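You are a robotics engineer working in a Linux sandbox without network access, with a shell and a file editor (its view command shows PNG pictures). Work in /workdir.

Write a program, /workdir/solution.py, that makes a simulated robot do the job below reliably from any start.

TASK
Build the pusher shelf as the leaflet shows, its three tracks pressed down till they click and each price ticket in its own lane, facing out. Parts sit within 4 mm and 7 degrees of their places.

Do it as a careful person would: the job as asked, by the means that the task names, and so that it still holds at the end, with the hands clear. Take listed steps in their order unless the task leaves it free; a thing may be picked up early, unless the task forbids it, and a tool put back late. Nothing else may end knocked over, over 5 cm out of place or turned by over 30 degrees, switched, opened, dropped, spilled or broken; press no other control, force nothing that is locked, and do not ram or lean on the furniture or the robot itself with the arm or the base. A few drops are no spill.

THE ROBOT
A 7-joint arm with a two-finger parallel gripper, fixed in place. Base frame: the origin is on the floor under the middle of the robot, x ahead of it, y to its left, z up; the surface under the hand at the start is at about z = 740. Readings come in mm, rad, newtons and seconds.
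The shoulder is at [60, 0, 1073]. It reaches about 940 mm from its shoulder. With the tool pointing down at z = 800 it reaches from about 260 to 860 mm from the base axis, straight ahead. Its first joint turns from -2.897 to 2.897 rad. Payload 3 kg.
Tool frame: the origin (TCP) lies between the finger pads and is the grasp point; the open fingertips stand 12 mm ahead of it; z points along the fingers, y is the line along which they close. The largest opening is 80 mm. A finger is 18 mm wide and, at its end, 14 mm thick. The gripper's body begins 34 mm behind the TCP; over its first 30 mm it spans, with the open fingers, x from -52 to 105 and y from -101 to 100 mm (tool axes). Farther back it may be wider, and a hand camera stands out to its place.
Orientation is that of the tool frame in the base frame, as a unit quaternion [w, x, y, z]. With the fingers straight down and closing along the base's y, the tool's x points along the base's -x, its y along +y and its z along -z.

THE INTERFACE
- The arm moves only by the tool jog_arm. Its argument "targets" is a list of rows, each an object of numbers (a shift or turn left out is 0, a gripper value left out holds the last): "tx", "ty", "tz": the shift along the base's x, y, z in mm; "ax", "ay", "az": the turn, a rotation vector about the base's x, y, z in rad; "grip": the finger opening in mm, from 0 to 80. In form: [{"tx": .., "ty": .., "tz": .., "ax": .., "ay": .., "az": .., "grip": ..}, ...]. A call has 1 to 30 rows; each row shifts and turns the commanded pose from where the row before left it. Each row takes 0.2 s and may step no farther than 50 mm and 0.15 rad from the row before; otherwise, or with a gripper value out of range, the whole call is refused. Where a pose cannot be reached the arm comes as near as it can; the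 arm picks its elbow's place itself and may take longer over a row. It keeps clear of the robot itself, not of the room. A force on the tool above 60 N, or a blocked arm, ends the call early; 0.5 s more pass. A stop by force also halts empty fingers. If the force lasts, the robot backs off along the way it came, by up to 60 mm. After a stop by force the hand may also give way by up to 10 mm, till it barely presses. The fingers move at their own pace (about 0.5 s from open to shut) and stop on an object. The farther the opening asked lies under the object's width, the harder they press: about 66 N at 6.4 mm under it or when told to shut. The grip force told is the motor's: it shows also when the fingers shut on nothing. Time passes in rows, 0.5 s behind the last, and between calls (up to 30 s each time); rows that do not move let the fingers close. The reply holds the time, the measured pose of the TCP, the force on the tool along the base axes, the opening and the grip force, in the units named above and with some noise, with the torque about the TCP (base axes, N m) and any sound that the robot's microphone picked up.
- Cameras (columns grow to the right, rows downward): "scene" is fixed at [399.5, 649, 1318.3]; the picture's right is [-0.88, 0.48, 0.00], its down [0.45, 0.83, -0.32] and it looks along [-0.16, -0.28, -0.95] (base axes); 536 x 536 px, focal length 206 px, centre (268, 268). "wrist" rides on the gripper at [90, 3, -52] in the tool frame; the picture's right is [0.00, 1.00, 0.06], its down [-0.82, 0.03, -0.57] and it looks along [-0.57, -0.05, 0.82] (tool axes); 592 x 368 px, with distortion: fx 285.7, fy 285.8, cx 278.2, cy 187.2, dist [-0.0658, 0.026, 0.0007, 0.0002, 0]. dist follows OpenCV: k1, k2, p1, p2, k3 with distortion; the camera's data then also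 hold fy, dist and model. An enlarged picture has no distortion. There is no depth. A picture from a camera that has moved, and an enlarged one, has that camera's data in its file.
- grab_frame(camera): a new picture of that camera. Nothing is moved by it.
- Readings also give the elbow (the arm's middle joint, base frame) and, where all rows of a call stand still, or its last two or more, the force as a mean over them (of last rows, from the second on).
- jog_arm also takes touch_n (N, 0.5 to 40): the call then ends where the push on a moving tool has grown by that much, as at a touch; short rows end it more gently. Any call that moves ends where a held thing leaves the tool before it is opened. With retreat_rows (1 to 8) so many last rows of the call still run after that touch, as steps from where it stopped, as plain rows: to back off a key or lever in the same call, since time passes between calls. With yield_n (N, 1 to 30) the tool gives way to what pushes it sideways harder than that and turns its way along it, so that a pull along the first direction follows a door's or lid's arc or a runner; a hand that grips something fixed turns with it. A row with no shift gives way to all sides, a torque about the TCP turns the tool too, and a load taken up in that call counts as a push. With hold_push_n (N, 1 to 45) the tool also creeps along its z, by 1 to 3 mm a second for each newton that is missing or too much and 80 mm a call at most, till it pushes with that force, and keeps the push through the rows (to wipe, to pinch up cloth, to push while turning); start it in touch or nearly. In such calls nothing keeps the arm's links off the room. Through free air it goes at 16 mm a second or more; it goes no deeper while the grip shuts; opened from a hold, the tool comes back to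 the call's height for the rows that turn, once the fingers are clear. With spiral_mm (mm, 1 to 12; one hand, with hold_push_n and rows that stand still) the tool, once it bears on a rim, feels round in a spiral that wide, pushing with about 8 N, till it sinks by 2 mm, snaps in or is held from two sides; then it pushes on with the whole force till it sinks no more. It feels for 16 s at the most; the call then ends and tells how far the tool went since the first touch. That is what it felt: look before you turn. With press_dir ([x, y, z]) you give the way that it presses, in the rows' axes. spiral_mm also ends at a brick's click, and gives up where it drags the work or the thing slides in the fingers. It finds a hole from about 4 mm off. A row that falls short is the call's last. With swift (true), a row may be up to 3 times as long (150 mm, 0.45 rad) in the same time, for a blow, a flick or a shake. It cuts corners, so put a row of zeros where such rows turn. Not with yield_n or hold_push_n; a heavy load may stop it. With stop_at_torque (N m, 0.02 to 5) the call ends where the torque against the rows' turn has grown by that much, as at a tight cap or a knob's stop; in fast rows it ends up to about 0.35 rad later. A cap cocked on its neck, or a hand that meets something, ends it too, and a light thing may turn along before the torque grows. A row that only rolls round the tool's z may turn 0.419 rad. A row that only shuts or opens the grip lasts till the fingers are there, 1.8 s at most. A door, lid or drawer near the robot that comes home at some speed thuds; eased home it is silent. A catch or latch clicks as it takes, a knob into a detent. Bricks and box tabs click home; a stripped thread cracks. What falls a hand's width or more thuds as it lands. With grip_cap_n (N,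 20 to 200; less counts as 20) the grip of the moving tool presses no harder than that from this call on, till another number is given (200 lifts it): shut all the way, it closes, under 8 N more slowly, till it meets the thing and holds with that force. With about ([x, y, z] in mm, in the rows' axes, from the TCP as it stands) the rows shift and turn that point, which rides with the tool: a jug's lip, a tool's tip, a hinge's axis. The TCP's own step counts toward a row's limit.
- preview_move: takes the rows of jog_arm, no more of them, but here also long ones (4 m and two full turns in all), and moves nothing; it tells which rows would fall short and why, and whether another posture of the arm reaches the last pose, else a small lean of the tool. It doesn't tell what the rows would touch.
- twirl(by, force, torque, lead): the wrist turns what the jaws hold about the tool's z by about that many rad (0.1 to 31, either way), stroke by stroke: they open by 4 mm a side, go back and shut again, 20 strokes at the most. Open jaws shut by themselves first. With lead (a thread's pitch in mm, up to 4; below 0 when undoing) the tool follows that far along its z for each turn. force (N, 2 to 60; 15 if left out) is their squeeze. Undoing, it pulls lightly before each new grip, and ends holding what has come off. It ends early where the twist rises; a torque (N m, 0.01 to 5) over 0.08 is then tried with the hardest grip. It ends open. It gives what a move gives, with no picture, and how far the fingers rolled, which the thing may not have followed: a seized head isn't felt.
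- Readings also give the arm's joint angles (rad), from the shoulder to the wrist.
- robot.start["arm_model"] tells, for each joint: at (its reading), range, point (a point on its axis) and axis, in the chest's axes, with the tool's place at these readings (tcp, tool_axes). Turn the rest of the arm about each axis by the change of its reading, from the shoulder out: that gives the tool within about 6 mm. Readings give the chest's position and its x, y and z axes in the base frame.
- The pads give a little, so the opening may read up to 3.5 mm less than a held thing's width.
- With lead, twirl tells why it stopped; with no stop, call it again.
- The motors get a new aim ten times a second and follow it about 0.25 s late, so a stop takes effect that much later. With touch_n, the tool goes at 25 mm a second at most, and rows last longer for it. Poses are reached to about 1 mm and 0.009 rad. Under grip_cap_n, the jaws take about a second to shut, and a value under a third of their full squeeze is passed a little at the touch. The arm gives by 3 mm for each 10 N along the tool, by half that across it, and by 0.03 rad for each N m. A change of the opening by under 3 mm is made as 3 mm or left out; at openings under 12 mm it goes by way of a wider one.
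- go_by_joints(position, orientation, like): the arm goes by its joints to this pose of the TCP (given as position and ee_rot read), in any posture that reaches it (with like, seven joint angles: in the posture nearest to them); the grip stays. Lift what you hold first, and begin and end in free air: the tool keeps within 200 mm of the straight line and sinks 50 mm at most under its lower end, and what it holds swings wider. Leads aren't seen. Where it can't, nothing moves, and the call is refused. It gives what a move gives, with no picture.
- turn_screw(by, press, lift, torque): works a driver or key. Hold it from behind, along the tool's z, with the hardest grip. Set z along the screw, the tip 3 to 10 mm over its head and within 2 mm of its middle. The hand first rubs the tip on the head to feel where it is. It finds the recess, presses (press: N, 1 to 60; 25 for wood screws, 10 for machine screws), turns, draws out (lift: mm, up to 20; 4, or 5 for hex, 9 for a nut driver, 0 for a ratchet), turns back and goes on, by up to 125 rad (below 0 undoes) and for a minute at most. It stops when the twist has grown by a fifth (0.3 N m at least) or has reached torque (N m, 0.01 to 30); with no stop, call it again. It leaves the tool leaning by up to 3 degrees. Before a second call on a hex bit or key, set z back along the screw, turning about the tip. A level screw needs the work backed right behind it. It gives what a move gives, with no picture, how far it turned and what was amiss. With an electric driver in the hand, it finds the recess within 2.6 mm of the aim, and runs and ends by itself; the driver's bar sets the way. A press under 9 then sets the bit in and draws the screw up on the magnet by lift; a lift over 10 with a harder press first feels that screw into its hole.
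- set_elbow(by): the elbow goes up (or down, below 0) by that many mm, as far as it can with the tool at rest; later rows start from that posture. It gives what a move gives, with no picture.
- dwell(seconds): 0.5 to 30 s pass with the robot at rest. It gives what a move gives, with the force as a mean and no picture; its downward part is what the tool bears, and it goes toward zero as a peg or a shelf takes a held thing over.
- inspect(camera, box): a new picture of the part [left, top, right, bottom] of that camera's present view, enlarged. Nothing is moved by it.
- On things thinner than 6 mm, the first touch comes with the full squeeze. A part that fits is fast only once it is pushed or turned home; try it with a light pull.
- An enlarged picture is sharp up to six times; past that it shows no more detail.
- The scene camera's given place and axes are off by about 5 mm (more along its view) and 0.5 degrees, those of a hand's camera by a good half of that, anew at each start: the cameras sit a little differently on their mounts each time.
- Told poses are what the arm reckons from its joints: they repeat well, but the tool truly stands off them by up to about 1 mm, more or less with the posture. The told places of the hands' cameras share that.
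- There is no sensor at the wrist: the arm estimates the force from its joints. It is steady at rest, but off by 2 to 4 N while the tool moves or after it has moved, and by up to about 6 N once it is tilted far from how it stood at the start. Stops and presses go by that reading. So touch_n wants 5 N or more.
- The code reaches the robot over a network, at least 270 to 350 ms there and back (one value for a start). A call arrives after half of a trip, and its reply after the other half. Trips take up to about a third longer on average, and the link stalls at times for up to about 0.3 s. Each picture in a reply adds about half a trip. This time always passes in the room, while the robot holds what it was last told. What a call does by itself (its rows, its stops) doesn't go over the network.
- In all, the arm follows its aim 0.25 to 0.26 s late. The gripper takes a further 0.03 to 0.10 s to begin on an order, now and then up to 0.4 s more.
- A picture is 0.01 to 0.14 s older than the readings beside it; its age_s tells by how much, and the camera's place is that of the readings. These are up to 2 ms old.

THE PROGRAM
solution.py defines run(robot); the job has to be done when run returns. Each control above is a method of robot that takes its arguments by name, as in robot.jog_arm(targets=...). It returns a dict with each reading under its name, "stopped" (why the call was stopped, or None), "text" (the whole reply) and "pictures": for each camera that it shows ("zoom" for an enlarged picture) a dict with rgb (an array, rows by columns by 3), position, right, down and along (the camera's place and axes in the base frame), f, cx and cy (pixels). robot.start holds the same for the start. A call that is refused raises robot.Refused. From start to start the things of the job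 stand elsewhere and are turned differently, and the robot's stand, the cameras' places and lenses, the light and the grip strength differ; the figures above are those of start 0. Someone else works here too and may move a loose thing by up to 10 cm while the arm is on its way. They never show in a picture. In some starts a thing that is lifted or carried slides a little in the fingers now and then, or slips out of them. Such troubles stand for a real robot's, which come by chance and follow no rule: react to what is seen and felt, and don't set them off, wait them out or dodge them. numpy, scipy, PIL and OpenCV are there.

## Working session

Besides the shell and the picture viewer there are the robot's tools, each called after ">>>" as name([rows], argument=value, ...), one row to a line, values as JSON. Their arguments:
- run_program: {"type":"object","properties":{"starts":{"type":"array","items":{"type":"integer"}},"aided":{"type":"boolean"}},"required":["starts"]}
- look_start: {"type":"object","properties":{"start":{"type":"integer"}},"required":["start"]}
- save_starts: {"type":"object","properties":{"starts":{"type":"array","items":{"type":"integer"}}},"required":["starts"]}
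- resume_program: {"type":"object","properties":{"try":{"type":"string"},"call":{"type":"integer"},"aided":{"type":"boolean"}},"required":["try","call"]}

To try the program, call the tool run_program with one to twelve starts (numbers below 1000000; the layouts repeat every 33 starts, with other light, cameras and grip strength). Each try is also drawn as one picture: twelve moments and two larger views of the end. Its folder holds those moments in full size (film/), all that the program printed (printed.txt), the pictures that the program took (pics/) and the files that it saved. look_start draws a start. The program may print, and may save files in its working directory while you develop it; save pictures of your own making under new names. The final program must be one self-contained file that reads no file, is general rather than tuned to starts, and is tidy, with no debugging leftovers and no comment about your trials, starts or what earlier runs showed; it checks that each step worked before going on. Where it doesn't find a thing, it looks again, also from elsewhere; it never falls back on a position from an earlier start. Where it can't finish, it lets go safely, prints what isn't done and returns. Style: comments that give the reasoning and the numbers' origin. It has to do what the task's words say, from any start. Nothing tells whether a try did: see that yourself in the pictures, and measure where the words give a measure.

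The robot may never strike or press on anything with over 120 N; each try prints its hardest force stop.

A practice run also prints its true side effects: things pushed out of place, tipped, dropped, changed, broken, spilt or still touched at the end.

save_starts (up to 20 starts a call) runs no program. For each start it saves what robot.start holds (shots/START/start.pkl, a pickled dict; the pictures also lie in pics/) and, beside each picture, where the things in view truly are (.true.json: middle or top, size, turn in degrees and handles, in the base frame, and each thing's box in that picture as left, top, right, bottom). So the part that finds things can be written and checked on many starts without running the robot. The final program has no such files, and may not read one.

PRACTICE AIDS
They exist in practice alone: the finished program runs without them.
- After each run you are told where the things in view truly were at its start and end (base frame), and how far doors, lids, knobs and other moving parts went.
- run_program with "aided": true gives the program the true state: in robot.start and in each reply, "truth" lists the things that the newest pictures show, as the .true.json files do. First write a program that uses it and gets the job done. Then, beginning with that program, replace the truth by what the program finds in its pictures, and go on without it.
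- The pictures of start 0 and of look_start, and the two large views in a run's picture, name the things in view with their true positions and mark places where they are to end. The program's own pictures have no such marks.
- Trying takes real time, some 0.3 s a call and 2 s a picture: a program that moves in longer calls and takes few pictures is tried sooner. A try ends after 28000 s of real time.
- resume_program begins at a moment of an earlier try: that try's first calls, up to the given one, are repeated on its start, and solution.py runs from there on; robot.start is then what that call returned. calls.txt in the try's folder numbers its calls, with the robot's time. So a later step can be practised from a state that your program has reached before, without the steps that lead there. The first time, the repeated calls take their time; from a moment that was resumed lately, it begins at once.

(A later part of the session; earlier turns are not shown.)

```bash
cd /workdir && cat src/g_move.py src/e_arm.py dev/inject.py
```

```text
# ----------------------------------------------------------------------------
# Moving the hand and the parts
# ----------------------------------------------------------------------------

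class Dropped(Trouble):
    """The part has left the fingers."""


class Mover:
    def __init__(self, arm, bench):
        self.arm, self.bench = arm, bench
        self.planner = Planner(arm, bench)
        self.load = None        # the part in the fingers,
        self.held = None        # its pose in the tool frame,
        self.taken = None       # and the opening, that pose, and the camera's fit of it, when it was taken

    def room(self, tool, enough):
        bodies = [(self.arm.hand, tool), (fingers(round(self.arm.opening)), tool)]
        if self.load:
            bodies.append((self.load.shape, tool @ self.held))
        for body in reversed(bodies):
            enough = self.bench.room(body, self.load, enough)
        return enough

    def in_free_air(self, joints):
        return self.room(self.arm.kinematics.forward(joints)[0], 26) > 25 and self.planner.arm_room(joints, self.load) > 15

    def travel(self, T, like=None):
        """Rise as high as the way needs, swing over by the joints, and come straight down to a pose."""
        arm, kinematics = self.arm, self.arm.kinematics
        posture = kinematics.solve(T, like)
        for height in self.bench.table + np.arange(160, 401, 40):
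            start, end = (shift(z=max(height - P[2, 3], 0)) @ P for P in (arm.tool, T))
            if start[2, 3] > arm.tool[2, 3] + 3:
                arm.glide(start)
            joints = kinematics.solve(end, posture)
            if joints is not None and all(map(self.in_free_air, np.linspace(arm.joints, joints, 14)[1:])):
                arm.swing(end, joints)
                if end[2, 3] > T[2, 3]:
                    arm.glide(T, 15)
                if apart(arm.tool, T)[0] > 8:
                    raise Trouble("the arm fell short")
                return
        raise Trouble("the arm has no free way")

    def way_out(self, part, tool, opening):
        """The pose from which the open jaws come down on a part: above it, unless the part itself is in that way."""
        up = unit(Z - tool[2, 1] * tool[:3, 1])
        free = all(gap((shape, pose(far * up) @ tool), part.body, 1) > 0
                   for far in (12, 24, 36, 48) for shape in (fingers(round(opening) + 4), self.arm.hand))
        return pose(48 * (up if free else -tool[:3, 2])) @ tool

    def widest(self, part, tool, opening):
        """The opening with as much more play as the part's neighbours leave room for."""
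        for wider in np.minimum(opening + np.array([14, 7]), 80):
            if self.bench.room((fingers(round(wider)), shift(z=4) @ tool), part, 4) > 3:
                return wider
        return opening

    def take(self, part, leg):
        arm, grasp = self.arm, leg.grasp
        opening = self.widest(part, leg.tool, leg.opening)
        above = self.way_out(part, leg.tool, opening)
        arm.grip(opening)
        self.travel(above)
        # A thin part that lies flat offers so little that the fingertips go on till they touch down beside it.
        if arm.glide(pose(8 * unit(above[:3, 3] - leg.tool[:3, 3])) @ leg.tool, 5, touch_n=12):
            arm.glide(shift(z=-3.5 if grasp.depth < 9 else 0) @ leg.tool, 2, touch_n=9)
        short = arm.tool[2, 3] - leg.tool[2, 3]
        arrived = short < 4 and apart(arm.tool, leg.tool)[0] < 6
        if arrived:
            arm.grip(0)
        debug("take", short=short, off=tw(leg.tool, arm.tool), w=grasp.width, opening=arm.opening)  # DEBUG
        # The pads give by up to 3.5 mm; a part that leans may jam across its corners.
        if not arrived or not max(grasp.width - 5, 1) < arm.opening < (grasp.width + leg.opening) / 2 + 2:
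            arm.grip(opening)
            arm.glide(above, 10)
            raise Trouble("the fingers missed it" if arrived else "something is in the fingers' way")
        slip = inv(arm.tool) @ leg.tool
        # The jaws centre the part, and square it up unless they hold only two narrow sides.
        x, _, z, *spin = twist_between(np.eye(4), slip)
        slip = from_twist(np.r_[x, 0, z, spin * (Y if grasp.width < 40 else np.ones(3))])
        self.load, self.held = part, slip @ inv(grasp.pose)
        view = self.picture_of_load()
        self.taken = arm.opening, self.held, self.fit_load(view, self.held, 1.5, 1.5)
        debug("A", view=view, T=arm.tool @ self.taken[2].pose, q=self.taken[2].quality, d=tw(self.held, self.taken[2].pose))  # DEBUG
        # Out of a slot slowly, lest the part binds and takes its holder along.
        self.go([shift(z=18) @ arm.tool], 4)

    def picture_of_load(self):
        corners = carry(self.arm.tool @ self.held, self.load.shape.corners)
        return self.arm.picture(np.vstack([corners + offset for offset in box(10, 10, 10)]))

    def fit_load(self, view, held, mm, degrees):
        """The part's pose in the tool frame. It can only have slid and turned between the pads."""
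        tool = self.arm.tool
        others = self.bench.bodies(self.load)
        seen = fit(self.load.shape, tool @ held, [view], (mm, 0.5, mm, 0.4, degrees, 0.4), others, tool @ shift(z=PAD))
        return seen._replace(pose=inv(tool) @ seen.pose)

    def check_slide(self):
        """Compare the part's picture with the one from when it was taken, so that the camera's errors cancel."""
        _, held, seen = self.taken
        view = self.picture_of_load()
        still = self.fit_load(view, seen.pose, 0.4, 0.4)
        slid = best_fit(self.fit_load(view, seen.pose, *spread) for spread in ((2, 3), (4, 8)))
        # So near the camera a fit reaches only some mm, and a longer slide has to be searched for.
        for x, z, degrees in sorted(itertools.product((0, -7, 7), range(-6, 19, 6), range(-24, 25, 6)), key=norm):
            if slid.quality < seen.quality - 0.12:
                guess = shift(x, 0, z) @ turn(Y, degrees, PAD * Z) @ seen.pose
                slid = best_fit([slid, self.fit_load(view, self.fit_load(view, guess, 3, 3).pose, 1.5, 1.5)])
        self.held = (slid if slid.quality > still.quality + 0.1 else seen).pose @ inv(seen.pose) @ held
        debug("B", view=view, T=self.arm.tool @ slid.pose, T0=self.arm.tool @ seen.pose, q0=still.quality, q=slid.quality, d=tw(seen.pose, slid.pose))  # DEBUG

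    def check_grip(self):
        self.load.pose = self.arm.tool @ self.held
        if self.arm.opening < 0.5 * self.taken[0] or "left the tool" in self.arm.stopped:
            self.load = None
            raise Dropped("it slipped out of the fingers")

    def go(self, poses, step, **options):
        free = self.arm.follow(poses, step, **options)
        self.check_grip()
        return free

    def detour(self, T):
        """Poses by which a part comes to T. On the pan that is from the side and in front of what is fitted
        already, so that it needn't go over tall parts, nor over lanes that the hand can't reach into."""
        bench = self.bench
        (start, _, _), (x, y, _) = carry(inv(bench.pan), [self.load.centre, T[:3, 3]]) / bench.scale
        aisle = {"divider": -45, "stop": -122, "ticket": TICKET_RAIL}.get(self.load.kind)
        if aisle is None or max(abs(x), abs(y)) > PAN_HALF_WIDTH or T[2, 2] < 0.9 or abs(start - x) < 40:
            return [T]
        return [pose(bench.scale * bench.pan[:3, :3] @ (via - x, aisle - y, 0)) @ T for via in (np.clip(start, -205, 205), x)] + [T]

    def haul(self, T):
        """Carry the part to above the pose T, low all the way: what slips from there falls gently and stays near.
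        Tells whether it got there."""
        arm, kinematics, shape = self.arm, self.arm.kinematics, self.load.shape
        centre = carry(self.held, shape.centre)
        stops = [P @ inv(self.held) for P in self.detour(T)]
        last = kinematics.solve(stops[-1])
        postures = [kinematics.solve(shift(z=30) @ P, last) for P in stops[:-1]] + [last]
        way, joints = [arm.tool], arm.joints
        for stop, posture in zip(stops, postures):
            if posture is not None:
                ends = carry(way[-1], centre), carry(stop, centre)
                # The tool turns as it does when all joints turn evenly, which is the way round that they allow.
                count = int((norm(ends[1] - ends[0]) + 150 * norm((posture - joints)[4:])) / 20) + 2
                for point, between in list(zip(np.linspace(*ends, count), np.linspace(joints, posture, count)))[1:-1]:
                    way.append(pose(point, kinematics.forward(between)[0][:3, :3]) @ pose(-centre))
                way.append(stop)
                joints = posture
        # Room for the arm's cutting of corners, and for the part's tipping by 10 degrees in the fingers.
        margin, heights = 10 + 0.17 * shape.radius, [arm.tool[2, 3]]
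        for P in way:
            heights.append(heights[-1] - 20)
            while (lack := margin - self.room(shift(z=heights[-1] - P[2, 3]) @ P, margin)) > 0:
                heights[-1] += max(lack, 4)
        # Be up a step early and stay a step late, bridge short dips, and climb no steeper than 45 degrees.
        heights = grey_closing(maximum_filter1d(heights[1:], 3), 5)
        climb = 20 * np.arange(len(way))
        heights = np.maximum.accumulate((heights - climb)[::-1])[::-1] + climb
        way = [shift(z=height - P[2, 3]) @ P for P, height in zip(way, heights)]
        debug("haul", n=len(way), top=max(heights) - self.bench.table)  # DEBUG
        self.go(way, 35)
        if max(apart(arm.tool, way[-1])) > 4:
            debug("short", d=tw(way[-1], arm.tool), q=arm.joints, want=last, why=arm.stopped)  # DEBUG
            # The elbow has taken a place from which the tool doesn't get there.
            with contextlib.suppress(Trouble):
                self.travel(way[-1], last)
            self.check_grip()
        return max(apart(arm.tool, way[-1])) <= 4

    def settle(self, station):
        """Loosen the grip and take it anew: a part that had turned in it drops in, or else stands level on its tabs."""
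        arm, (_, held, seen) = self.arm, self.taken
        arm.grip(max(arm.opening + 6, 12))
        arm.grip(0)
        self.check_grip()
        view = self.picture_of_load()
        ways = [inv(arm.tool) @ shift(z=height) @ station.pose for height in (0, self.bench.scale * TAB)]
        # Across the jaws it is where it was before.
        ways = [shift(y=carry(held, self.load.shape.centre)[1] - carry(way, self.load.shape.centre)[1]) @ way for way in ways]
        qualities = [self.fit_load(view, seen.pose @ inv(held) @ way, 1, 0.5).quality for way in ways]
        self.held = ways[np.argmax(qualities)]
        debug("B", view=view, T=arm.tool @ ways[0], T0=arm.tool @ ways[1], settle=qualities)  # DEBUG

    def lower(self, station):
        """Set the part down from above its station. Tells whether it got there."""
        arm, tab = self.arm, self.bench.scale * TAB

        def over(height):
            return shift(z=height) @ station.pose @ inv(self.held)

        def lack():
            return arm.tool[2, 3] - over(0)[2, 3]

        # The force reading wanders by some N and chamfers rub: under 12 and 18 N there are false stops.
        self.go([over(max(lack(), tab + 5)), over(tab + 5)], 5, touch_n=12)
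        if not station.slotted:
            self.go([over(-3)], 1.5, touch_n=9)
            return lack() < 20
        for spiral in (5, 8):
            self.go([over(tab + 4)], 5, touch_n=12)
            self.go([over(-3)], 1.5, touch_n=18)
            debug("lower", d=tw(station.pose, self.load.pose))  # DEBUG
            # The camera sees a divider edge on, and can't tell whether one of its ends has sunk.
            if self.load.kind == "divider" and 4 < lack() < tab + 14:
                self.settle(station)
            if 4 < lack() < tab + 4:
                arm.push_down(15, spiral_mm=spiral)
                self.check_grip()
                debug("spiral", d=tw(station.pose, self.load.pose), why=arm.stopped[16:60])  # DEBUG
            if lack() < 6.5:
                return True
        return False

    def let_go(self):
        arm, part = self.arm, self.load
        opening = self.widest(part, arm.tool, min(max(arm.opening + 8, 14), 80))
        arm.grip(opening)
        self.load = None
        arm.glide(self.way_out(part, arm.tool, opening), 8)

    def set_down_here(self):
        """Lower what is held until it touches something, and leave it there."""
        if self.load:
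            self.arm.glide(shift(z=self.bench.table - self.arm.tool[2, 3]) @ self.arm.tool, 4, touch_n=10)
            self.load.pose = self.arm.tool @ self.held
            self.let_go()

    def move(self, part, leg):
        """Take a part to the leg's station, or else back to where it was."""
        origin = Station(leg.tool @ inv(leg.grasp.pose), 0, self.bench.in_slot(part))
        try:
            self.take(part, leg)
            for station in (leg.station, origin):
                if self.haul(station.pose):
                    self.check_slide()
                    if self.lower(station):
                        self.let_go()
                        return
                    self.go([shift(z=15) @ self.arm.tool], 5)
        finally:
            self.set_down_here()

    def drag(self, part, tool, way):
        """Put the shut fingertips on a part and draw it along: the pads grip it better than what it lies on."""
        arm = self.arm
        arm.grip(0)
        self.travel(shift(z=30) @ tool)
        arm.glide(shift(z=-10) @ tool, 3, touch_n=9)
        # From the touch, 2.5 mm deeper make about 8 N.
        pressed = shift(z=-2.5) @ arm.tool
        debug("drag", z=arm.tool[2, 3] - tool[2, 3], by=way)  # DEBUG
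        arm.glide(pressed, 2)
        arm.glide(pose(way) @ pressed, 5, touch_n=20)
        part.pose = arm.tool @ inv(pressed) @ part.pose
        arm.glide(shift(z=40) @ arm.tool, 10)
# ----------------------------------------------------------------------------
# The arm
# ----------------------------------------------------------------------------

DOWN = pose(axes=np.diag([-1.0, 1.0, -1.0]))    # fingers down, camera towards the robot


class Trouble(Exception):
    """A step didn't go as planned."""


class Kinematics:
    """Tells beforehand which poses the arm reaches, and in which posture."""

    def __init__(self, start):
        model = start["arm_model"]
        chest = pose(start["chest position"], np.transpose(start["chest axes"]))
        self.zero = np.array(model["at"])
        self.points = carry(chest, model["point"])
        self.axes = unit(np.array(model["axis"]) @ chest[:3, :3].T)
        self.tool = tool_pose(start)
        self.skew = np.array([np.cross(np.eye(3), axis) for axis in self.axes])
        self.low, self.high = np.transpose(model["range"]) + [[0.1], [-0.1]]
        # The elbow is straight at 0.47 rad; 0.8 keeps 10 mm of reach in hand.
        self.low[3] = 0.8

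    def forward(self, joints):
        """The tool's pose, and each joint's point and axis."""
        a = (joints - self.zero)[:, None, None]
        turns = np.eye(3) + np.sin(a) * self.skew + (1 - np.cos(a)) * self.skew @ self.skew
        R, t, points, axes = np.eye(3), np.zeros(3), [], []
        for point, axis, step in zip(self.points, self.axes, turns):
            points.append(R @ point + t)
            axes.append(R @ axis)
            R = R @ step
            t = points[-1] - R @ point
        return pose(t, R) @ self.tool, np.array(points), np.array(axes)

    def solve(self, T, seed=None):
        """Joint angles for a tool pose with the elbow up, or None."""
        if seed is None:
            bearing = np.radians(heading(T[:3, 3] - 200 * T[:3, 2] - self.points[0]))
            middle = (self.low[6] + self.high[6]) / 2
            roll = bearing - np.radians(heading(np.cross(T[:3, 1], Z) - T[:3, 0]))
            roll = (roll - middle + np.pi) % (2 * np.pi) - np.pi
            joints = self.solve(T, [bearing, 0.3, 0, 1.9, 0, 1.0, middle + roll])
            if joints is not None or abs(roll) < 2.4:
                return joints
            # Near the gap in the last joint's range, its other end may do.
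            seed = [bearing, 0.3, 0, 1.9, 0, 1.0, middle - roll]
        joints = np.clip(seed, self.low, self.high)
        weights = np.repeat([1 / 300, 1], 3)
        last = np.inf
        for count in range(40):
            tool, points, axes = self.forward(joints)
            error = weights * twist_between(tool, T)
            if norm(error) < 0.001:
                return joints
            if count > 6 and norm(error) > 0.97 * last:
                return None
            last = norm(error)
            jacobian = (weights * np.c_[np.cross(axes, tool[:3, 3] - points), axes]).T
            # The shoulder's twist is used sparingly, a joint at its limit not at all.
            ease = np.array([1, 1, 0.2, 1, 1, 1, 1])
            for _ in range(2):
                step = ease * (jacobian.T @ np.linalg.solve(jacobian * ease @ jacobian.T + 0.001 * np.eye(6), error))
                ease[((joints <= self.low) & (step < 0)) | ((joints >= self.high) & (step > 0))] = 0
            joints = np.clip(joints + step / max(1, 2 * abs(step).max()), self.low, self.high)
        return None


def tool_pose(reply):
    return pose(reply["position"], Rotation.from_quat(np.roll(reply["ee_rot"], -1)).as_matrix())


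@functools.lru_cache(None)
def fingers(opening):
    """The two fingers in the tool frame: a pad 18 mm square, and a shank that steps outward."""
    inner = opening / 2
    solids = [box(9, (inner, inner + 14), (-6, 12)),
              np.vstack([box(9, (inner + 8, inner + 14), (-6, -5.9)), box(10.5, (inner + 11, inner + 26), (-34, -22))])]
    return Shape(solids + [s * (1, -1, 1) for s in solids])


def hand_shape(lens):
    """The hand behind the fingers: body, the black box on its back, wrist, camera and its stalk."""
    camera = carry(lens, box(15, 15, (-30, -3)))
    return Shape([np.vstack([box(20, 101, (-40, -34)), box(32, 104, (-130, -92))]),
                  box((-53, -28), 17, (-82, -45)), box(45, (-90, 45), (-160, -108)), camera,
                  np.vstack([box((28, 32), 6, (-100, -88)), camera.mean(0) + box(2, 6, 6)])])


class Arm:
    """The robot's controls, and its latest readings."""

    def __init__(self, robot):
        self.robot = robot
        self.snaps = 0
        self.note(robot.start)
        self.kinematics = Kinematics(robot.start)
        self.shoulder = self.kinematics.points[0]
        self.camera = robot.start["pictures"]["wrist"]
        self.mount = np.eye(4)
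        self.lens = inv(self.tool) @ View(self.camera, self.mount).pose
        self.hand = hand_shape(self.lens)

    def note(self, reply):
        self.stopped = reply.get("stopped") or ""
        self.tool = tool_pose(reply)
        self.joints = np.array(reply["joint angles"])
        self.opening = reply["gripper_width"]
        self.snaps += any(sound in str(reply.get("heard")) for sound in ("snap", "click"))

    def swing(self, T, joints, halvings=2):
        """Go by the joints; a way that is refused as too wide is taken in halves."""
        quaternion = np.roll(Rotation.from_matrix(T[:3, :3]).as_quat(), 1)
        try:
            self.note(self.robot.go_by_joints(position=T[:3, 3].tolist(), orientation=quaternion.tolist(), like=joints.tolist()))
        except self.robot.Refused:
            if not halvings:
                raise Trouble("the arm found no way") from None
            midway = (self.joints + joints) / 2
            self.swing(self.kinematics.forward(midway)[0], midway, halvings - 1)
            self.swing(T, joints, halvings - 1)

    def follow(self, poses, step=30.0, **options):
        """Go straight from pose to pose, by at most `step` mm a row. Tells whether nothing stopped the tool."""
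        rows = []
        for A, B in zip([self.tool, *poses], poses):
            twist = twist_between(A, B)
            count = int(max(norm(twist[:3]) / step, norm(twist[3:]) / min(0.13, step / 100))) + 1
            rows += [dict(zip(("tx", "ty", "tz", "ax", "ay", "az"), (twist / count).tolist()))] * count
        for done in range(0, len(rows), 30):
            self.note(self.robot.jog_arm(targets=rows[done:done + 30], **options))
            if self.stopped:
                return False
        return True

    def glide(self, T, step=30.0, **options):
        return self.follow([T], step, **options)

    def push_down(self, force, **options):
        self.note(self.robot.jog_arm(targets=[{}] * 6, hold_push_n=force, press_dir=[0, 0, -1], **options))

    def grip(self, opening):
        self.note(self.robot.jog_arm(targets=[{"grip": float(np.clip(opening, 0, 80))}]))

    def picture(self, points=None):
        """A new picture from the hand, free of distortion, and enlarged on the points if there are any."""
        size = np.array(self.camera["rgb"].shape[1::-1])
        middle, half = size / 2, size / 2
        if points is not None:
            local = carry(inv(self.tool @ self.lens), points)
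            pixels = (self.camera["cx"], self.camera["cy"]) + self.camera["f"] * local[:, :2] / np.maximum(local[:, 2:], 1)
            pixels = np.clip(pixels, 0, size)
            half = half * np.clip(((np.ptp(pixels, axis=0) + 16) / size).max(), 1 / 6, 1)
            middle = np.clip((pixels.min(0) + pixels.max(0)) / 2, half, size - half)
        reply = self.robot.inspect(camera="wrist", box=np.r_[middle - half, middle + half].round().astype(int).tolist())
        return View(reply["pictures"]["zoom"], self.mount, [(fingers(round(self.opening)), self.tool)])

    def viewpoint(self, target, distance, yaw, tilt):
        """The tool pose from which the camera sees the target clear of the fingers."""
        T = turn(Z, yaw) @ turn(Y, tilt) @ DOWN
        # The fingertips lie 52 degrees off the tool's z as the camera sees them.
        sight = turn(Y, -28)[:3, 2]
        return pose(target - carry(T, self.lens[:3, 3] + distance * sight)) @ T

# ---- development only: lets parts go in mid-haul ----
_INJ = dict(track=1, paddle=1, divider=2, stop=2, ticket=2)
_debug0 = debug; _S = {}
def debug(name, **k):
    _debug0(name, **k)
    if name == 'builder':
        rng = _S['rng'] = np.random.default_rng(int(k['builder'].arm.camera['f'] * 10))
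        _S['when'] = {kind: set(rng.choice(len(PLACES[kind]), n, replace=False).tolist()) for kind, n in _INJ.items()}; _S['seen'] = []
    if name == 'haul':
        p = _G['b'].mover.load
        if p not in _S['seen']:
            n = sum(q.kind == p.kind for q in _S['seen']); _S['seen'].append(p)
            if n in _S['when'].get(p.kind, ()): _S['row'] = int(_S['rng'].uniform(0.05, 0.98) * k['n'])
_get0 = _Rec.__getattr__
def _get(s, name):
    f = _get0(s, name)
    def call(**k):
        if name == 'jog_arm' and 'row' in _S:
            rows = k['targets'] = [dict(r) for r in k['targets']]
            if _S['row'] < len(rows):
                i = _S.pop('row'); rows[i]['grip'] = float(min(_G['b'].arm.opening + 14, 80)); del rows[i + 5:]
                f(**k); _debug0('INJECT')
                return dict(f(targets=[{'grip': 0.0}]), stopped='left the tool')
            _S['row'] -= len(rows)
        return f(**k)
    return call
_Rec.__getattr__ = _get
def _build(self):
    s = self.scout; s.find_pan(self.scene); s.find_leaflet(); self.lanes = s.read_leaflet(); s.take_stock()
    for kind in PLACES: self.fit_all(kind)
Builder.build = _build
_print0 = print
def print(*a):
    if not any(w in str(a[0]) for w in ('no way', 'slipped', 'missed', 'leaflet has', "fingers' way")): _print0(*a)
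```

```bash
cd /workdir && cat src/d2_search.py src/d1_pan.py; cat dev/ep.py dev/see.py dev/why.py dev/lg.py dev/rec.py
```

```text
# ----------------------------------------------------------------------------
# Searching for a thing that may be anywhere, in any pose
# ----------------------------------------------------------------------------

WORK_RADIUS = 800.0     # all of the kit lies this near the pan
CLEAR = 0.08            # evidence for each piece of edge: real parts reach 0.13 and more, chance stays under 0.06

Sighting = collections.namedtuple("Sighting", "shape pose evidence clearness")


def ranked(sightings):
    """Best first, without those that run through a better one."""
    kept = []
    for one in sorted(sightings, key=lambda sighting: -sighting.evidence):
        if all(norm(carry(one.pose, one.shape.centre) - carry(other.pose, other.shape.centre)) > 20
               and gap(one[:2], other[:2], 0) > -1.5 for other in kept):
            kept.append(one)
    return kept


class Remainder:
    """What is left of a view once the things already known are accounted for.

    Its maps tell how much an edge at a pixel speaks for a new thing: nothing where
    a known thing explains it, little where edges are so dense that one lies there
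    by chance, and less than nothing where there is none.
    """

    def __init__(self, view, known, printed):
        self.view = view
        depth = np.full(view.rgb.shape[:2], np.inf, np.float32)
        explained = np.zeros(view.edge_maps.shape, np.uint8)
        for body in [*view.screens, *printed]:
            explained[:, self._cover(depth, *body)] = 1
        for body in known:
            self._cover(depth, *body)
        self.depth = cv2.dilate(depth, np.ones((3, 3))) + 4
        for shape, T in known + [(shape.bare, T) for shape, T in known if shape.marked]:
            ends = visible_edges(shape, T, view.eye)[0][:, :2]
            for a, b in view.project(ends[self._locate(carry(inv(view.pose), ends.mean(1)))[1]]):
                for k in direction_of(b - a) + np.arange(-1, 2):
                    cv2.line(explained[k % DIRECTIONS], *np.rint([4 * a, 4 * b]).astype(int).tolist(), 1, 3, shift=2)
        self.coarse, self.fine = (np.array([self._worth(edges, size) for edges in view.edge_maps]) * (1 - 0.8 * explained)
                                  .astype(np.float32) for size in (7, 3))
        ends = view.segments
        columns, rows = np.clip(np.rint(np.linspace(ends[:, 0], ends[:, 1], 9)), 0, view.size - 1).astype(int).T
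        self.segments = ends[explained[direction_of(ends[:, 1] - ends[:, 0])[:, None], rows, columns].mean(1) < 0.7]

    def _cover(self, depth, shape, T):
        """Enter a body into the depth picture, and return the pixels that it covers."""
        view, covered = self.view, np.zeros(depth.shape, bool)
        for solid, planes in zip(shape.solids, shape.planes):
            outline = np.rint(view.project(carry(T, solid))).astype(np.int32)
            if abs(outline).max() < 9000:
                rows, columns = np.nonzero(cv2.fillConvexPoly(np.zeros(depth.shape, np.uint8), cv2.convexHull(outline), 1))
                heights = planes[:, :3] @ carry(inv(T), view.eye) + planes[:, 3]
                closing = -view.rays(np.c_[columns, rows] + 0.0) @ T[:3, :3] @ planes[:, :3].T
                hits = (np.maximum(heights, 0) / np.maximum(closing, 1e-6)).max(1)
                depth[rows, columns] = np.minimum(depth[rows, columns], hits)
                covered[rows, columns] = True
        return covered

    @staticmethod
    def _worth(edges, size):
        near = cv2.dilate(edges, cv2.getStructuringElement(cv2.MORPH_ELLIPSE, (size, size)))
        return near - 0.3 - 0.5 * cv2.blur(near, (21, 21))

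    def _locate(self, local):
        """For points in the camera's frame: the flat index of their pixel, and whether they show."""
        view, z = self.view, local[..., 2]
        zoom = view.f / np.maximum(z, 1)
        column, row = ((local[..., k] * zoom + float(view.centre[k] + 0.5)).astype(np.int32) for k in (0, 1))
        inside = (z > 1) & (column > 1) & (row > 1) & (column < view.size[0] - 2) & (row < view.size[1] - 2)
        index = (row * int(view.size[0]) + column) * inside
        return index, inside & (z < self.depth.take(index))

    def edges_at(self, local, along, maps):
        """The worth of edges at these points and directions (camera's frame), and which of them show."""
        index, shown = self._locate(local)
        direction = direction_of(along[..., :2] * local[..., 2:] - local[..., :2] * along[..., 2:])
        return maps.take(index + direction * self.depth.size) * shown, shown

    def evidence(self, edges, poses, fine):
        """For each pose, the summed worth of a shape's edge pieces, and how many of them show."""
        M = (inv(self.view.pose) @ poses).astype(np.float32)
        turns, origins = M[:, :3, :3].transpose(0, 2, 1), M[:, None, :3, 3]
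        a, b, n1, n2 = edges.astype(np.float32).transpose(1, 0, 2)
        eyes = -(origins @ M[:, :3, :3])[:, 0]
        face1, face2 = (eyes @ n.T > np.sum(a * n, 1) for n in (n1, n2))
        weight = ((face1 != face2) + np.float32(0.5) * (face1 & face2 & (np.sum(n1 * n2, 1) < 0.5))) * np.minimum(norm(b - a) / 8, 1)
        worth, shown = self.edges_at((a + b) / 2 @ turns + origins, (b - a) @ turns, self.fine if fine else self.coarse)
        return np.sum(worth * weight, 1), np.sum(shown * weight, 1)

    def paint(self, poses, points, colours, side):
        """For each pose, how many of the points have one of the colours, and how many show."""
        M = (inv(self.view.pose) @ poses).astype(np.float32)
        index, shown = self._locate(points.astype(np.float32) @ M[:, :3, :3].transpose(0, 2, 1) + M[:, None, :3, 3])
        shown &= np.sum(M[:, :3, :3] @ side * M[:, :3, 3], 1, keepdims=True) <= 0
        return np.sum(shown & (self.view.colours.take(index) & colours > 0), 1), shown.sum(1)


class Search:
    """Finds things in a set of views.

    Straight edges that nothing known explains are located in space; a shape is
    laid along them with each of its own edges; the poses that the pictures bear
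    out best are fitted.
    """

    def __init__(self, views, bench, but=None):
        self.views, self.bench, self.but = views, bench, but
        self.known = bench.bodies(but)
        self.remainders = [Remainder(view, self.known, bench.fixtures["leaflet"]) for view in views]

    def support(self, lines):
        """How well lines in space agree with all views."""
        total = 0
        for remainder in self.remainders:
            ends = carry(inv(remainder.view.pose), lines).astype(np.float32)
            points = np.linspace(ends[..., 0, :], ends[..., 1, :], 9)[1:-1]
            total = total + remainder.edges_at(points, ends[..., 1, :] - ends[..., 0, :], remainder.fine)[0].mean(0)
        return total

    def best_lines(self, lines, count):
        """The best supported of the lines, without doubles."""
        merit = self.support(lines) * np.sqrt(norm(lines[:, 1] - lines[:, 0]))
        lines, kept = lines[np.argsort(-merit)[:np.sum(merit > 0)]], []
        while len(lines) and len(kept) < count:
            kept.append(lines[0])
            along, ends = lines[0, 1] - lines[0, 0], lines - lines[0].mean(0)
            lines = lines[(norm(np.cross(ends, unit(along))).max(1) > 2.5) | (abs(ends @ unit(along)).max(1) > norm(along) / 2 + 10)]
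        return np.reshape(kept, (-1, 2, 3))

    def level_lines(self, heights):
        """Lines in space, taking the views' segments to be level at one of the heights."""
        lines = []
        for remainder, height in itertools.product(self.remainders, heights):
            eye, rays = remainder.view.eye, remainder.view.rays(remainder.segments)
            rays = rays[rays[..., 2].max(1) < -0.1]
            lines.append(eye + rays * (height - eye[2]) / rays[..., 2:])
        return np.vstack(lines)

    def free_lines(self):
        """Lines in space, from all pairs of segments that can be the same edge in two views."""
        lines = [np.zeros((0, 2, 3))]
        for one, other in itertools.combinations(self.remainders, 2):
            a, b = one.view.rays(one.segments), other.view.rays(other.segments)
            base = other.view.eye - one.view.eye
            planes_a, planes_b = unit(np.cross(a[:, 0], a[:, 1])), unit(np.cross(b[:, 0], b[:, 1]))
            # Planes that cross at under 8 degrees tell too little about the depth.
            i, j = np.nonzero(abs(planes_a @ planes_b.T) < 0.99)
            with np.errstate(divide="ignore", invalid="ignore"):
                p = a[i] * (planes_b[j] @ base)[:, None, None] / (a[i] @ planes_b[j, :, None])
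                q = base - b[j] * (planes_a[i] @ base)[:, None, None] / (b[j] @ planes_a[i, :, None])
                along, length = unit(p[:, 1] - p[:, 0]), norm(p[:, 1] - p[:, 0])
                span = ((q - p[:, :1]) @ along[..., None])[..., 0]
                shared = np.clip(span, 0, length[:, None])
                alike = np.ptp(shared, axis=1) > 0.35 * np.maximum(length, np.ptp(span, axis=1))
                lines.append((one.view.eye + p[:, :1] + shared[..., None] * along[:, None])[alike])
        lines = np.vstack(lines)
        heights = lines[..., 2] - self.bench.table
        return lines[(heights.min(1) > -3) & (heights.max(1) < 150)]

    def paint(self, paints, scale, poses):
        """For each pose, the least share of points that show the right colour, over the thing's paints."""
        shares = []
        for points, colours, side, bare in paints:
            hits, shown = np.sum([r.paint(poses, scale * points, colours, side) for r in self.remainders], 0)
            # A paint that shows from one side only has the benefit of the doubt.
            shares.append((hits / bare + (0.7 if side.any() else 0.4)) / (shown + 1))
        return np.min(shares, 0)

    def evidence(self, edges, poses, fine=False):
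        chunks = np.array_split(poses, len(poses) * len(edges) // 100000 + 1)
        return np.hstack([np.sum([r.evidence(edges, chunk, fine) for r in self.remainders], 0) for chunk in chunks])

    def merit(self, kind, shape, poses):
        evidence, shown = self.evidence(shape.edges, poses)
        return evidence - 0.25 * shown * np.maximum(0.8 - self.paint(PAINTS[kind], shape.scale, poses), 0)

    def best_poses(self, kind, shape, poses, count):
        """The most promising of the poses, without doubles."""
        poses = poses[np.argsort(-self.merit(kind, shape, poses))]
        corners = shape.corners[::3] @ poses[:, :3, :3].transpose(0, 2, 1) + poses[:, None, :3, 3]
        left, kept = np.arange(len(poses)), []
        while len(left) and len(kept) < count:
            kept.append(left[0])
            left = left[norm(corners[left] - corners[left[0]]).max(1) > 9]
        return poses[kept]

    def shaken(self, kind, shape, poses, spread):
        """Each pose moved to the best of an ever narrower cloud round it."""
        clouds = np.random.default_rng(0).normal(0, np.r_[spread[:3], np.radians(spread[3:])], (4, 30, 6))
        clouds[:, 0] = 0
        for twists, share in zip(clouds, (1, 0.7, 0.5, 0.3)):
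            cloud = poses[:, None] @ [pose(shape.centre) @ from_twist(share * t) @ pose(-shape.centre) for t in twists]
            best = self.merit(kind, shape, cloud.reshape(-1, 4, 4)).reshape(-1, len(twists)).argmax(1)
            poses = cloud[np.arange(len(poses)), best]
        return poses

    def sift(self, kind, shape, poses, spread, count):
        """Narrow many rough poses down to a few, by ever dearer tests, and fit these."""
        poses = poses[self.paint(PAINTS[kind][:1], shape.scale, poses) > 0.5]
        poses = poses[np.argsort(-self.evidence(shape.edges[::3], poses)[0])[:4000]]
        centres = poses[:, :3, :3] @ shape.centre + poses[:, :3, 3]
        poses = poses[np.all([other.distance(carry(inv(T), centres)) > 0 for other, T in self.known], 0)]
        poses = self.shaken(kind, shape, self.best_poses(kind, shape, poses, 12 * count), spread)
        return self.near(kind, shape, self.best_poses(kind, shape, poses, count), spread)

    def near(self, kind, shape, poses, spread):
        """Fit the shape from each of the poses. Gives the plausible results, best first."""
        found = []
        for guess in poses:
            T = fit(shape, guess, self.views, spread, self.known).pose
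            (evidence,), (shown,) = self.evidence(shape.edges, T[None], fine=True)
            # A real thing has its colours, runs through nothing else, and rests on something.
            if (evidence > CLEAR * max(shown, 10) and self.paint(PAINTS[kind], shape.scale, T[None]) > 0.5
                    and self.bench.room((shape.bare, T), self.but, 0) > -3.5 and self.bench.room((shape, T), self.but, 5) < 5):
                found.append(Sighting(shape, T, evidence, evidence / shown))
        return ranked(found)

    def standing(self, kind, shape, heights, count):
        """Sightings of a thing that stands on the table, with level edges at these heights."""
        lines = self.level_lines(self.bench.table + heights)
        lines = lines[(norm(lines[:, 1] - lines[:, 0]) > 60) & (norm(lines - self.bench.pan[:3, 3]).max(1) < WORK_RADIUS)]
        poses = poses_along(shape, self.best_lines(lines, 150), [0])
        poses = poses[(poses[:, 2, 2] > 0.999) & (abs(poses[:, 2, 3] - self.bench.table) < 1)]
        return self.sift(kind, shape, poses, (5, 5, 0.5, 0.05, 0.05, 1), count)

    def seated(self, kind):
        """Sightings of parts in the slots of the rack or the holders."""
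        shape = self.bench.shapes[kind]
        # Plates look alike from both sides, and have some degrees of play in their holders.
        yaws, play = ((0, 180), 0.5) if SLOTS[kind][0] == "rack" else ((0,), 3)
        poses = np.reshape([leanings(kind, T @ turn(Z, yaw)) for T in self.bench.slots(kind) for yaw in yaws], (-1, 4, 4))
        return self.near(kind, shape, poses[self.paint(PAINTS[kind], shape.scale, poses) > 0.4], (2, 2, 1, 1, 0.5, play))

    def anywhere(self, kind, middle, radius):
        """Sightings of a part that lies in any way within so many mm of a point."""
        shape, lines = self.bench.shapes[kind], self.free_lines
        lengths = norm(lines[:, 1] - lines[:, 0]) / shape.radius
        lines = lines[(lengths > 0.4) & (lengths < 2.1) & (norm(lines.mean(1) - middle) < radius)]
        poses = poses_along(shape, self.best_lines(lines, 25 + radius / 8), range(0, 360, 15))
        lowest = (poses[:, 2, :3] @ shape.corners.T).min(1) + poses[:, 2, 3] - self.bench.table
        return self.sift(kind, shape, poses[lowest > -6], shape.spread(3), 8)


def leanings(kind, T):
    return [T @ turn(SLOT_AXES[kind], degrees, -TAB / 2 * Z) for degrees in (0, LEAN, -LEAN)]


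def frames_along(origins, directions, up):
    """Frames with x along the directions and z as near to `up` as can be."""
    x = unit(directions)
    y = unit(np.cross(up, x))
    frames = np.tile(np.eye(4), (len(x), 1, 1))
    frames[:, :3] = np.stack([x, y, np.cross(x, y), origins], 2)
    return frames


def poses_along(shape, lines, rolls):
    """All poses that lay a long edge of the shape on one of the lines, rolled about it by any of the angles."""
    lines = np.vstack([lines, lines[:, ::-1]])
    frames, lengths = frames_along(lines[:, 0], lines[:, 1] - lines[:, 0], Z), norm(lines[:, 1] - lines[:, 0])
    rolled = np.array([turn(X, roll) for roll in rolls])
    poses = [np.zeros((0, 4, 4), np.float32)]
    for a, b, _, _ in (edge for solid in shape.solids for edge in hull_edges(solid)):
        edge = norm(b - a)
        back = inv(frames_along([a], [b - a], Z if abs(b - a)[2] < 0.9 * edge else X)[0])
        for frame, length in zip(frames, lengths):
            # A line may be only a piece of the edge: it can lie anywhere along it.
            if edge > 30 and max(0.25 * edge, 18) < length < edge + 14:
                slides = [shift(-slide) @ back for slide in np.linspace(0, edge - length, int(abs(edge - length) / 7) + 2)]
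                poses.append(((frame @ rolled)[:, None] @ slides).reshape(-1, 4, 4).astype(np.float32))
    return np.vstack(poses)


def guess_pan(view, height):
    """Where the pan's pattern of white rails on black best matches a picture: (score, pose, scale)."""
    step = 4.0
    patterns = {}
    for scale in (0.92, 0.97, 1.02, 1.08):
        x, y = np.meshgrid(*[np.arange(-31, 32) * step / scale] * 2)
        white = np.any([abs(y - rail) < RAIL_HALF_WIDTHS[rail] for rail in (FRONT_RAIL, REAR_RAIL, STOP_RAIL)], 0)
        slots = np.any([(abs(x - lane) < 7) & (abs(y - rail) < 12) for lane in LANES for rail in (FRONT_RAIL, REAR_RAIL)], 0)
        patterns[scale] = cv2.GaussianBlur((white & ~slots).astype(np.float32), (0, 0), 0.8)
    x, y = np.meshgrid(*[np.arange(-1000, 1001, step)] * 2)
    grid = np.dstack([x, y, np.full_like(x, height)])
    grey = view.rgb.mean(2)
    # A little grain, so that a blank patch cannot correlate by chance.
    grain = np.random.default_rng(0).normal(0, 12, x.shape).astype(np.float32)
    found = []
    for yaw in range(0, 360, 5):
        pixels = view.project(carry(turn(Z, yaw), grid))
        flat = np.where(view.inside(pixels), sample(grey, pixels), 128) + grain
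        for scale, pattern in patterns.items():
            _, score, _, (column, row) = cv2.minMaxLoc(cv2.matchTemplate(flat, pattern, cv2.TM_CCOEFF_NORMED))
            found.append((score, turn(Z, yaw) @ pose(grid[row + 31, column + 31]), scale))
    return max(found, key=lambda f: f[0])


def calibrate(views, pan, scale, mount):
    """Solve the pan's pose and scale together with how the hand's camera really sits.

    The hand has turned, tilted and come nearer between the views, so an error of
    the camera's mount shows as a pan that seems to move or to grow. Each view is
    first fitted by itself to pair the edges, then all pairs are adjusted at once.
    """
    def unpack(x):
        mount[:] = from_twist(x[5:11])
        return pose(x[:3]) @ turn(Z, x[3]), x[4]

    def misfits(x):
        T, size = unpack(x)
        # The arm's own error, a few tenths of a mm, is free to differ from view to view.
        slack = x[11:].reshape(-1, 3)
        edges = [trust * np.sum((view.project(carry(T, size * points) + loose) - pixels) * across, 1)
                 for (view, points, pixels, across, trust), loose in zip(pairs, slack)]
        return np.concatenate([*edges, x[5:11] / mount_error, slack.ravel() / 0.25])

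    mount_error = np.array([2.5, 2.5, 7, 0.004, 0.004, 0.004])      # as the robot's data sheet gives it
    x = np.r_[pan[:3, 3], heading(pan[:, 0]), scale, np.zeros(6 + 3 * len(views))]
    for spread in ((7, 7, 14, 0.4, 0.4, 1.5), (5, 5, 8, 0.3, 0.3, 1), (3, 3, 3, 0.2, 0.2, 0.5)):
        pan, scale = unpack(x)
        shape, pairs = pan_shape(scale), []
        for view in views:
            seen = fit(shape, pan, [view], spread)
            scan = EdgeScan(shape, seen.pose, view, 0)
            still = np.zeros(len(scan.middle))
            offsets, agreement = match_edges(still, scan.offsets, scan.strengths, still + 2)
            pairs.append((view, carry(inv(seen.pose), scan.middle) / scale, scan.pixel + offsets[:, None] * scan.across,
                          scan.across, 2 * np.sqrt(agreement * scan.weight) * (seen.quality > 0.5)))
        x = least_squares(misfits, x, x_scale="jac", max_nfev=12).x
    return unpack(x)


# compact story of each part that gave trouble
import sys,glob,pickle,numpy as np
for a in sys.argv[1:]:
  for d in sorted(glob.glob('runs/%03d_start%s'%(int(a.split(':')[0]),a.split(':')[1] if ':' in a else '*'))):
    try: ev=pickle.load(open(d+'/ev.pkl','rb'))
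    except FileNotFoundError: continue
    print('==',d); line=[]; bad=False
    def where(e):
        T=np.linalg.inv(e['pan'])@e['found'][0]; n=T[2,0 if e['kind'] in('track','divider') else 1]
        return '(%.0f,%.0f,%.0f|%.0f)'%(*T[:3,3],np.degrees(np.arccos(min(abs(n),1))))
    for n,e in enumerate(ev+[dict(name='placed',end=1)]):
        k=e['name']; s=None
        if k=='hunt': s=f'{n}H{e["kind"][:3]}'+(where(e) if e['found'] else '-'); bad=True
        elif k=='locate' and (bad or not e['found']): s=f'{n}L'+(where(e) if e['found'] else '-') if not e['found'] or np.linalg.norm(e['d'])>4 else None
        elif k=='plan': s=f'{n}[{e["way"]}]'; bad|=e['way'] is None
        elif k=='take': s='t%.0f/%.0f'%(e['short'],e['opening'])
        elif k=='lower': s='lo%.0f'%e['d'][2]
        elif k=='spiral': s='sp%.0f'%e['d'][2]; bad|=e['d'][2]>5
        elif k=='B' and 'settle' in e: s=f'{n}settle%.2f/%.2f'%tuple(e['settle']); bad=True
        elif k=='B' and e['q']>e['q0']+.1 and abs(e['d']).max()>3.5: s=f'{n}slid'+str(e['d'].round().astype(int).tolist()).replace(' ','')
        elif k=='drag': s='DRAG%.0f'%np.linalg.norm(e['by'])
        elif k in('TROUBLE','FORCE','short','INJECT'): s='!'+(e['what'][4:16] if k=='TROUBLE' else k); bad=True
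        elif k=='stock' and n>20: s='STOCK'
        elif k=='click' and not e['ok']: s='NOCLICK'; bad=True
        elif k=='pan' and (abs(e['d']).max()>4 or e['q']<.45): s=f'pan{e["q"]:.2f}{e["d"].round()}'; bad=True
        elif k=='placed':
            if bad: print(' ',' '.join(line)[:520],'END' if 'end' in e else 'OK')
            line=[]; bad=False
        if s and not (('None' in s or 'hand has' in s) and sum('None' in x for x in line[-4:])>1): line.append(s)
# usage: see.py run:start ev ev ... [run:start ev ...]
from lg import *
ims=[];lab=[]
for a in sys.argv[1:]:
    if ':' in a: L=Log(a); name=a; continue
    n,_,sel=a.partition('.'); e=L.ev[int(n)]; B=L.bench(e)
    for j,v in enumerate(L.views(e)):
        if sel and str(j) not in sel: continue
        if e['name'] in('locate','hunt'):
            sh=B.shapes[e['kind']]; p=L.part(B,e); it=[(sh,e['prior'],(255,0,255))]*(not e['found']) if 'prior' in e else []; it+=[(sh,T) for T in e['found'][:1]]; oth=B.bodies(p)
        elif e['name'] in 'AB': sh=B.shapes[e['load']]; it=[(sh,e[k],c) for k,c in(('T0',(255,0,255)),('T',(0,255,0))) if k in e]; oth=[]
        else: it=B.bodies(); oth=[]
        ims.append(overlay(S,v,it,1,others=oth)); lab.append(f'{name} {n} {e["name"]}')
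c=min(len(ims),4 if len(ims)!=6 else 3); grid(ims,c,440,280,'/tmp/a.png',lab)
from lg import *
import os
for a in sys.argv[1:]:
    if ':' in a: L=Log(a); continue
    e=L.ev[int(a)]; b=Builder(L); B=b.bench=L.bench(e); arm=L.arm(e); pl=Planner(arm,B); C=why(pl); p=L.part(B,e)
    o=[x for x in L.ev if x['name']=='order'][-1]; b.lanes=[list(TICKET_COLOURS)[c] for c in o['best'][1]]
    t=time.time(); leg=pl.next_leg(p,[Station(T,0,True) for _,T in b.goals(p)])
    print(a,p,carry(inv(B.pan),p.centre),leg and wayd(pl),dict(C),'%.1fs'%(time.time()-t))
    if not leg:
        t=time.time(); d=pl.next_drag(p); print('  drag',d and (angle(d[0][:3,2],-Z).round(),d[1]@B.pan[:3,:3]),'%.1fs'%(time.time()-t))
    elif '-q' in os.environ.get('O',''):
        for w in pl.way: print('   ',arm.kinematics.solve(w[3]),w[3][:3,3])
import sys,pickle,glob,collections,time,numpy as np; sys.path.insert(0,'dev')
import core as S
from core import *
from replay import Replay
from viz import *
np.set_printoptions(precision=1,suppress=True,linewidth=190)
def tw(A,B): return twist_between(np.eye(4),inv(A)@B)*[1,1,1,57.3,57.3,57.3]
class Log:
    def __init__(s,d):
        if '/' not in d: a,b=d.split(':'); d=f'runs/{int(a):03d}_start{b}'
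        s.dir=d; s.R=Replay(d); s.log=s.R.log; s.start=s.R.start; s.ev=pickle.load(open(d+'/ev.pkl','rb')); s.mount=s.ev[-1]['mount']
    def reply(s,i):
        i=min(i,len(s.log)-1)
        while isinstance(s.log[i][2],str) or 'position' not in s.log[i][2]: i-=1
        return s.log[i][2]
    def tool(s,i): r=s.reply(i); return tool_pose(r),r['gripper_width']
    def view(s,i):
        T,w=s.tool(i)
        return View(s.R.get(i)['pictures']['zoom'],s.mount,[(fingers(round(w)),T)])
    def views(s,e): return [s.view(i) for i in e['views']]
    def bench(s,e):
        B=Bench(e['pan'],e['scale']); B.homes=e['homes']
        for k,T,c,pl in e['parts']: B.parts.append(Part(k,B.shapes[k],T,c)); B.parts[-1].place=pl
        B.fixtures={k:[(Shape(SOLIDS[k],sc),T) for sc,T in v] for k,v in e['fixtures'].items()}
        return B
    def part(s,B,e):
        c=e['spot'] if 'spot' in e else e.get('prior',e.get('T'))[:3,3]
        return min([p for p in B.parts if p.kind==(e.get('kind') or e['load'] or e['part'].split()[-1])],key=lambda p:norm(((p.centre if 'spot' in e else p.pose[:3,3])-c)[:2]))
    def arm(s,e): a=Arm(s); a.note(s.reply(e['i']-1)); return a
def wayd(pl): return ' '.join('%s%.0f:%.0f>%.0f(%.0f)'%('~' if 0<a[0]<3 else '',a[2].width,angle(a[3][:3,2],-Z),angle(b[3][:3,2],-Z),a[4]+b[4]) for a,b in zip(pl.way[::2],pl.way[1::2]))
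def why(pl):
    C=collections.Counter(); orig=Planner.strain
    def strain(part,T,tool,opening):
        r=orig(pl,part,T,tool,opening); K=pl.arm.kinematics; B=pl.bench
        w='start' if T is part.pose else 'flat' if abs(T[2,2])<.5 and (part.kind!='divider' or abs(T[2,1])<.5) else 'stand' if abs(T[2,2])<.5 else 'pan' if norm(T[:3,3]-B.pan[:3,3])<175 else 'slot'
        if r<np.inf: y='ok'
        elif B.room((fingers(round(opening)),tool),part,5)<.3: y='fing'
        elif gap((pl.arm.hand,tool),(part.shape,T),3)<2: y='self'
        elif B.room((pl.arm.hand,tool),part,12)<2.5: y='hand'
        elif K.solve(tool) is None: y='ik'
        elif pl.arm_room(K.solve(tool),part)<8: y='arm'
        else: y='lift'
        C[w+'-'+y]+=1; return r
    pl.strain=strain; return C


# ---- development only: records every call for offline replay ----
import pickle as _pickle, time as _time, traceback as _tb
np.set_printoptions(precision=1, suppress=True, linewidth=250)
def tw(A, B): return twist_between(np.eye(4), inv(A) @ B) * [1, 1, 1, 57.3, 57.3, 57.3]
_EV = []; _G = {}; _TXT = []
def _fmt(v):
    if isinstance(v, (float, np.floating)): return '%.0f' % v if abs(v) > 20 else '%.2f' % v
    if isinstance(v, (list, tuple)): return '(' + ','.join(map(_fmt, v)) + ')'
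    if isinstance(v, np.ndarray): return '[' + ' '.join('%.1f' % x for x in v) + ']'
    return str(v)
def debug(name, **k):
    if name == 'builder': _G['b'] = k['builder']; return
    B = _G['b'].bench
    if 'view' in k: k['views'] = [k.pop('view')]
    if 'views' in k: k['views'] = [v.index for v in k['views']]
    if 'found' in k: k['found'] = [f.pose for f in k['found']]
    k.pop('bodies', None)
    if k.get('way'):
        w = k['way']; k['legs'] = [(a[3], b[3], b[1].pose) for a, b in zip(w[::2], w[1::2])]
        k['way'] = ' '.join('%s%.0f:%.0f>%.0f%s(%.0f)' % ('~' if 0 < a[0] < 3 else '', a[2].width, angle(a[3][:3, 2], -Z), angle(b[3][:3, 2], -Z), 's' if b[1].slotted else 'f', a[4] + b[4]) for a, b in zip(w[::2], w[1::2]))
    load = _G['b'].mover.load
    _EV.append(dict(k, name=name, i=len(_REC.log), pan=B.pan, scale=B.scale, mount=_G['b'].arm.mount.copy(), load=load and load.kind,
                    parts=[(p.kind, p.pose, p.colour, p.place) for p in B.parts], homes={a: list(b) for a, b in B.homes.items()},
                    fixtures={a: [(s.scale, T) for s, T in b] for a, b in B.fixtures.items()}))
    _TXT.append('%d@%d %s ' % (len(_EV) - 1, len(_REC.log), name) + ' '.join('%s=%s' % (a, _fmt(b)) for a, b in k.items() if a not in ('views', 'found', 'T', 'T0', 'prior', 'legs', 'spot', 'radius')))
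_picture = Arm.picture
def _pic(self, *a):
    v = _picture(self, *a); v.index = len(_REC.log) - 1; return v
Arm.picture = _pic
class _Rec:
    def __init__(s, robot):
        s._r = robot; s.start = robot.start; s.Refused = robot.Refused; s.log = []
    def __getattr__(s, name):
        f = getattr(s._r, name)
        def call(**k):
            try: o = f(**k)
            except s._r.Refused as e:
                s.log.append((name, k, str(e))); raise
            c = dict(o); c['pictures'] = {n: {a: b for a, b in p.items() if a != 'rgb'} for n, p in o.get('pictures', {}).items()}
            s.log.append((name, k, c)); s.last = o
            if 'limit' in (o.get('stopped') or ''): debug('FORCE', why=o['stopped'][:75])
            return o
        return call
_run = run
def run(robot):
    global _REC
    r = _REC = _Rec(robot); t = _time.time(); c = _time.process_time()
    try: _run(r)
    except Exception: print(_tb.format_exc()[-700:])
    finally:
        _pickle.dump((robot.start, r.log), open('log.pkl', 'wb')); _pickle.dump(_EV, open('ev.pkl', 'wb')); open('ev.txt', 'w').write('\n'.join(_TXT) + '\n')
        print('real %.0f cpu %.0f' % (_time.time() - t, _time.process_time() - c))
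```

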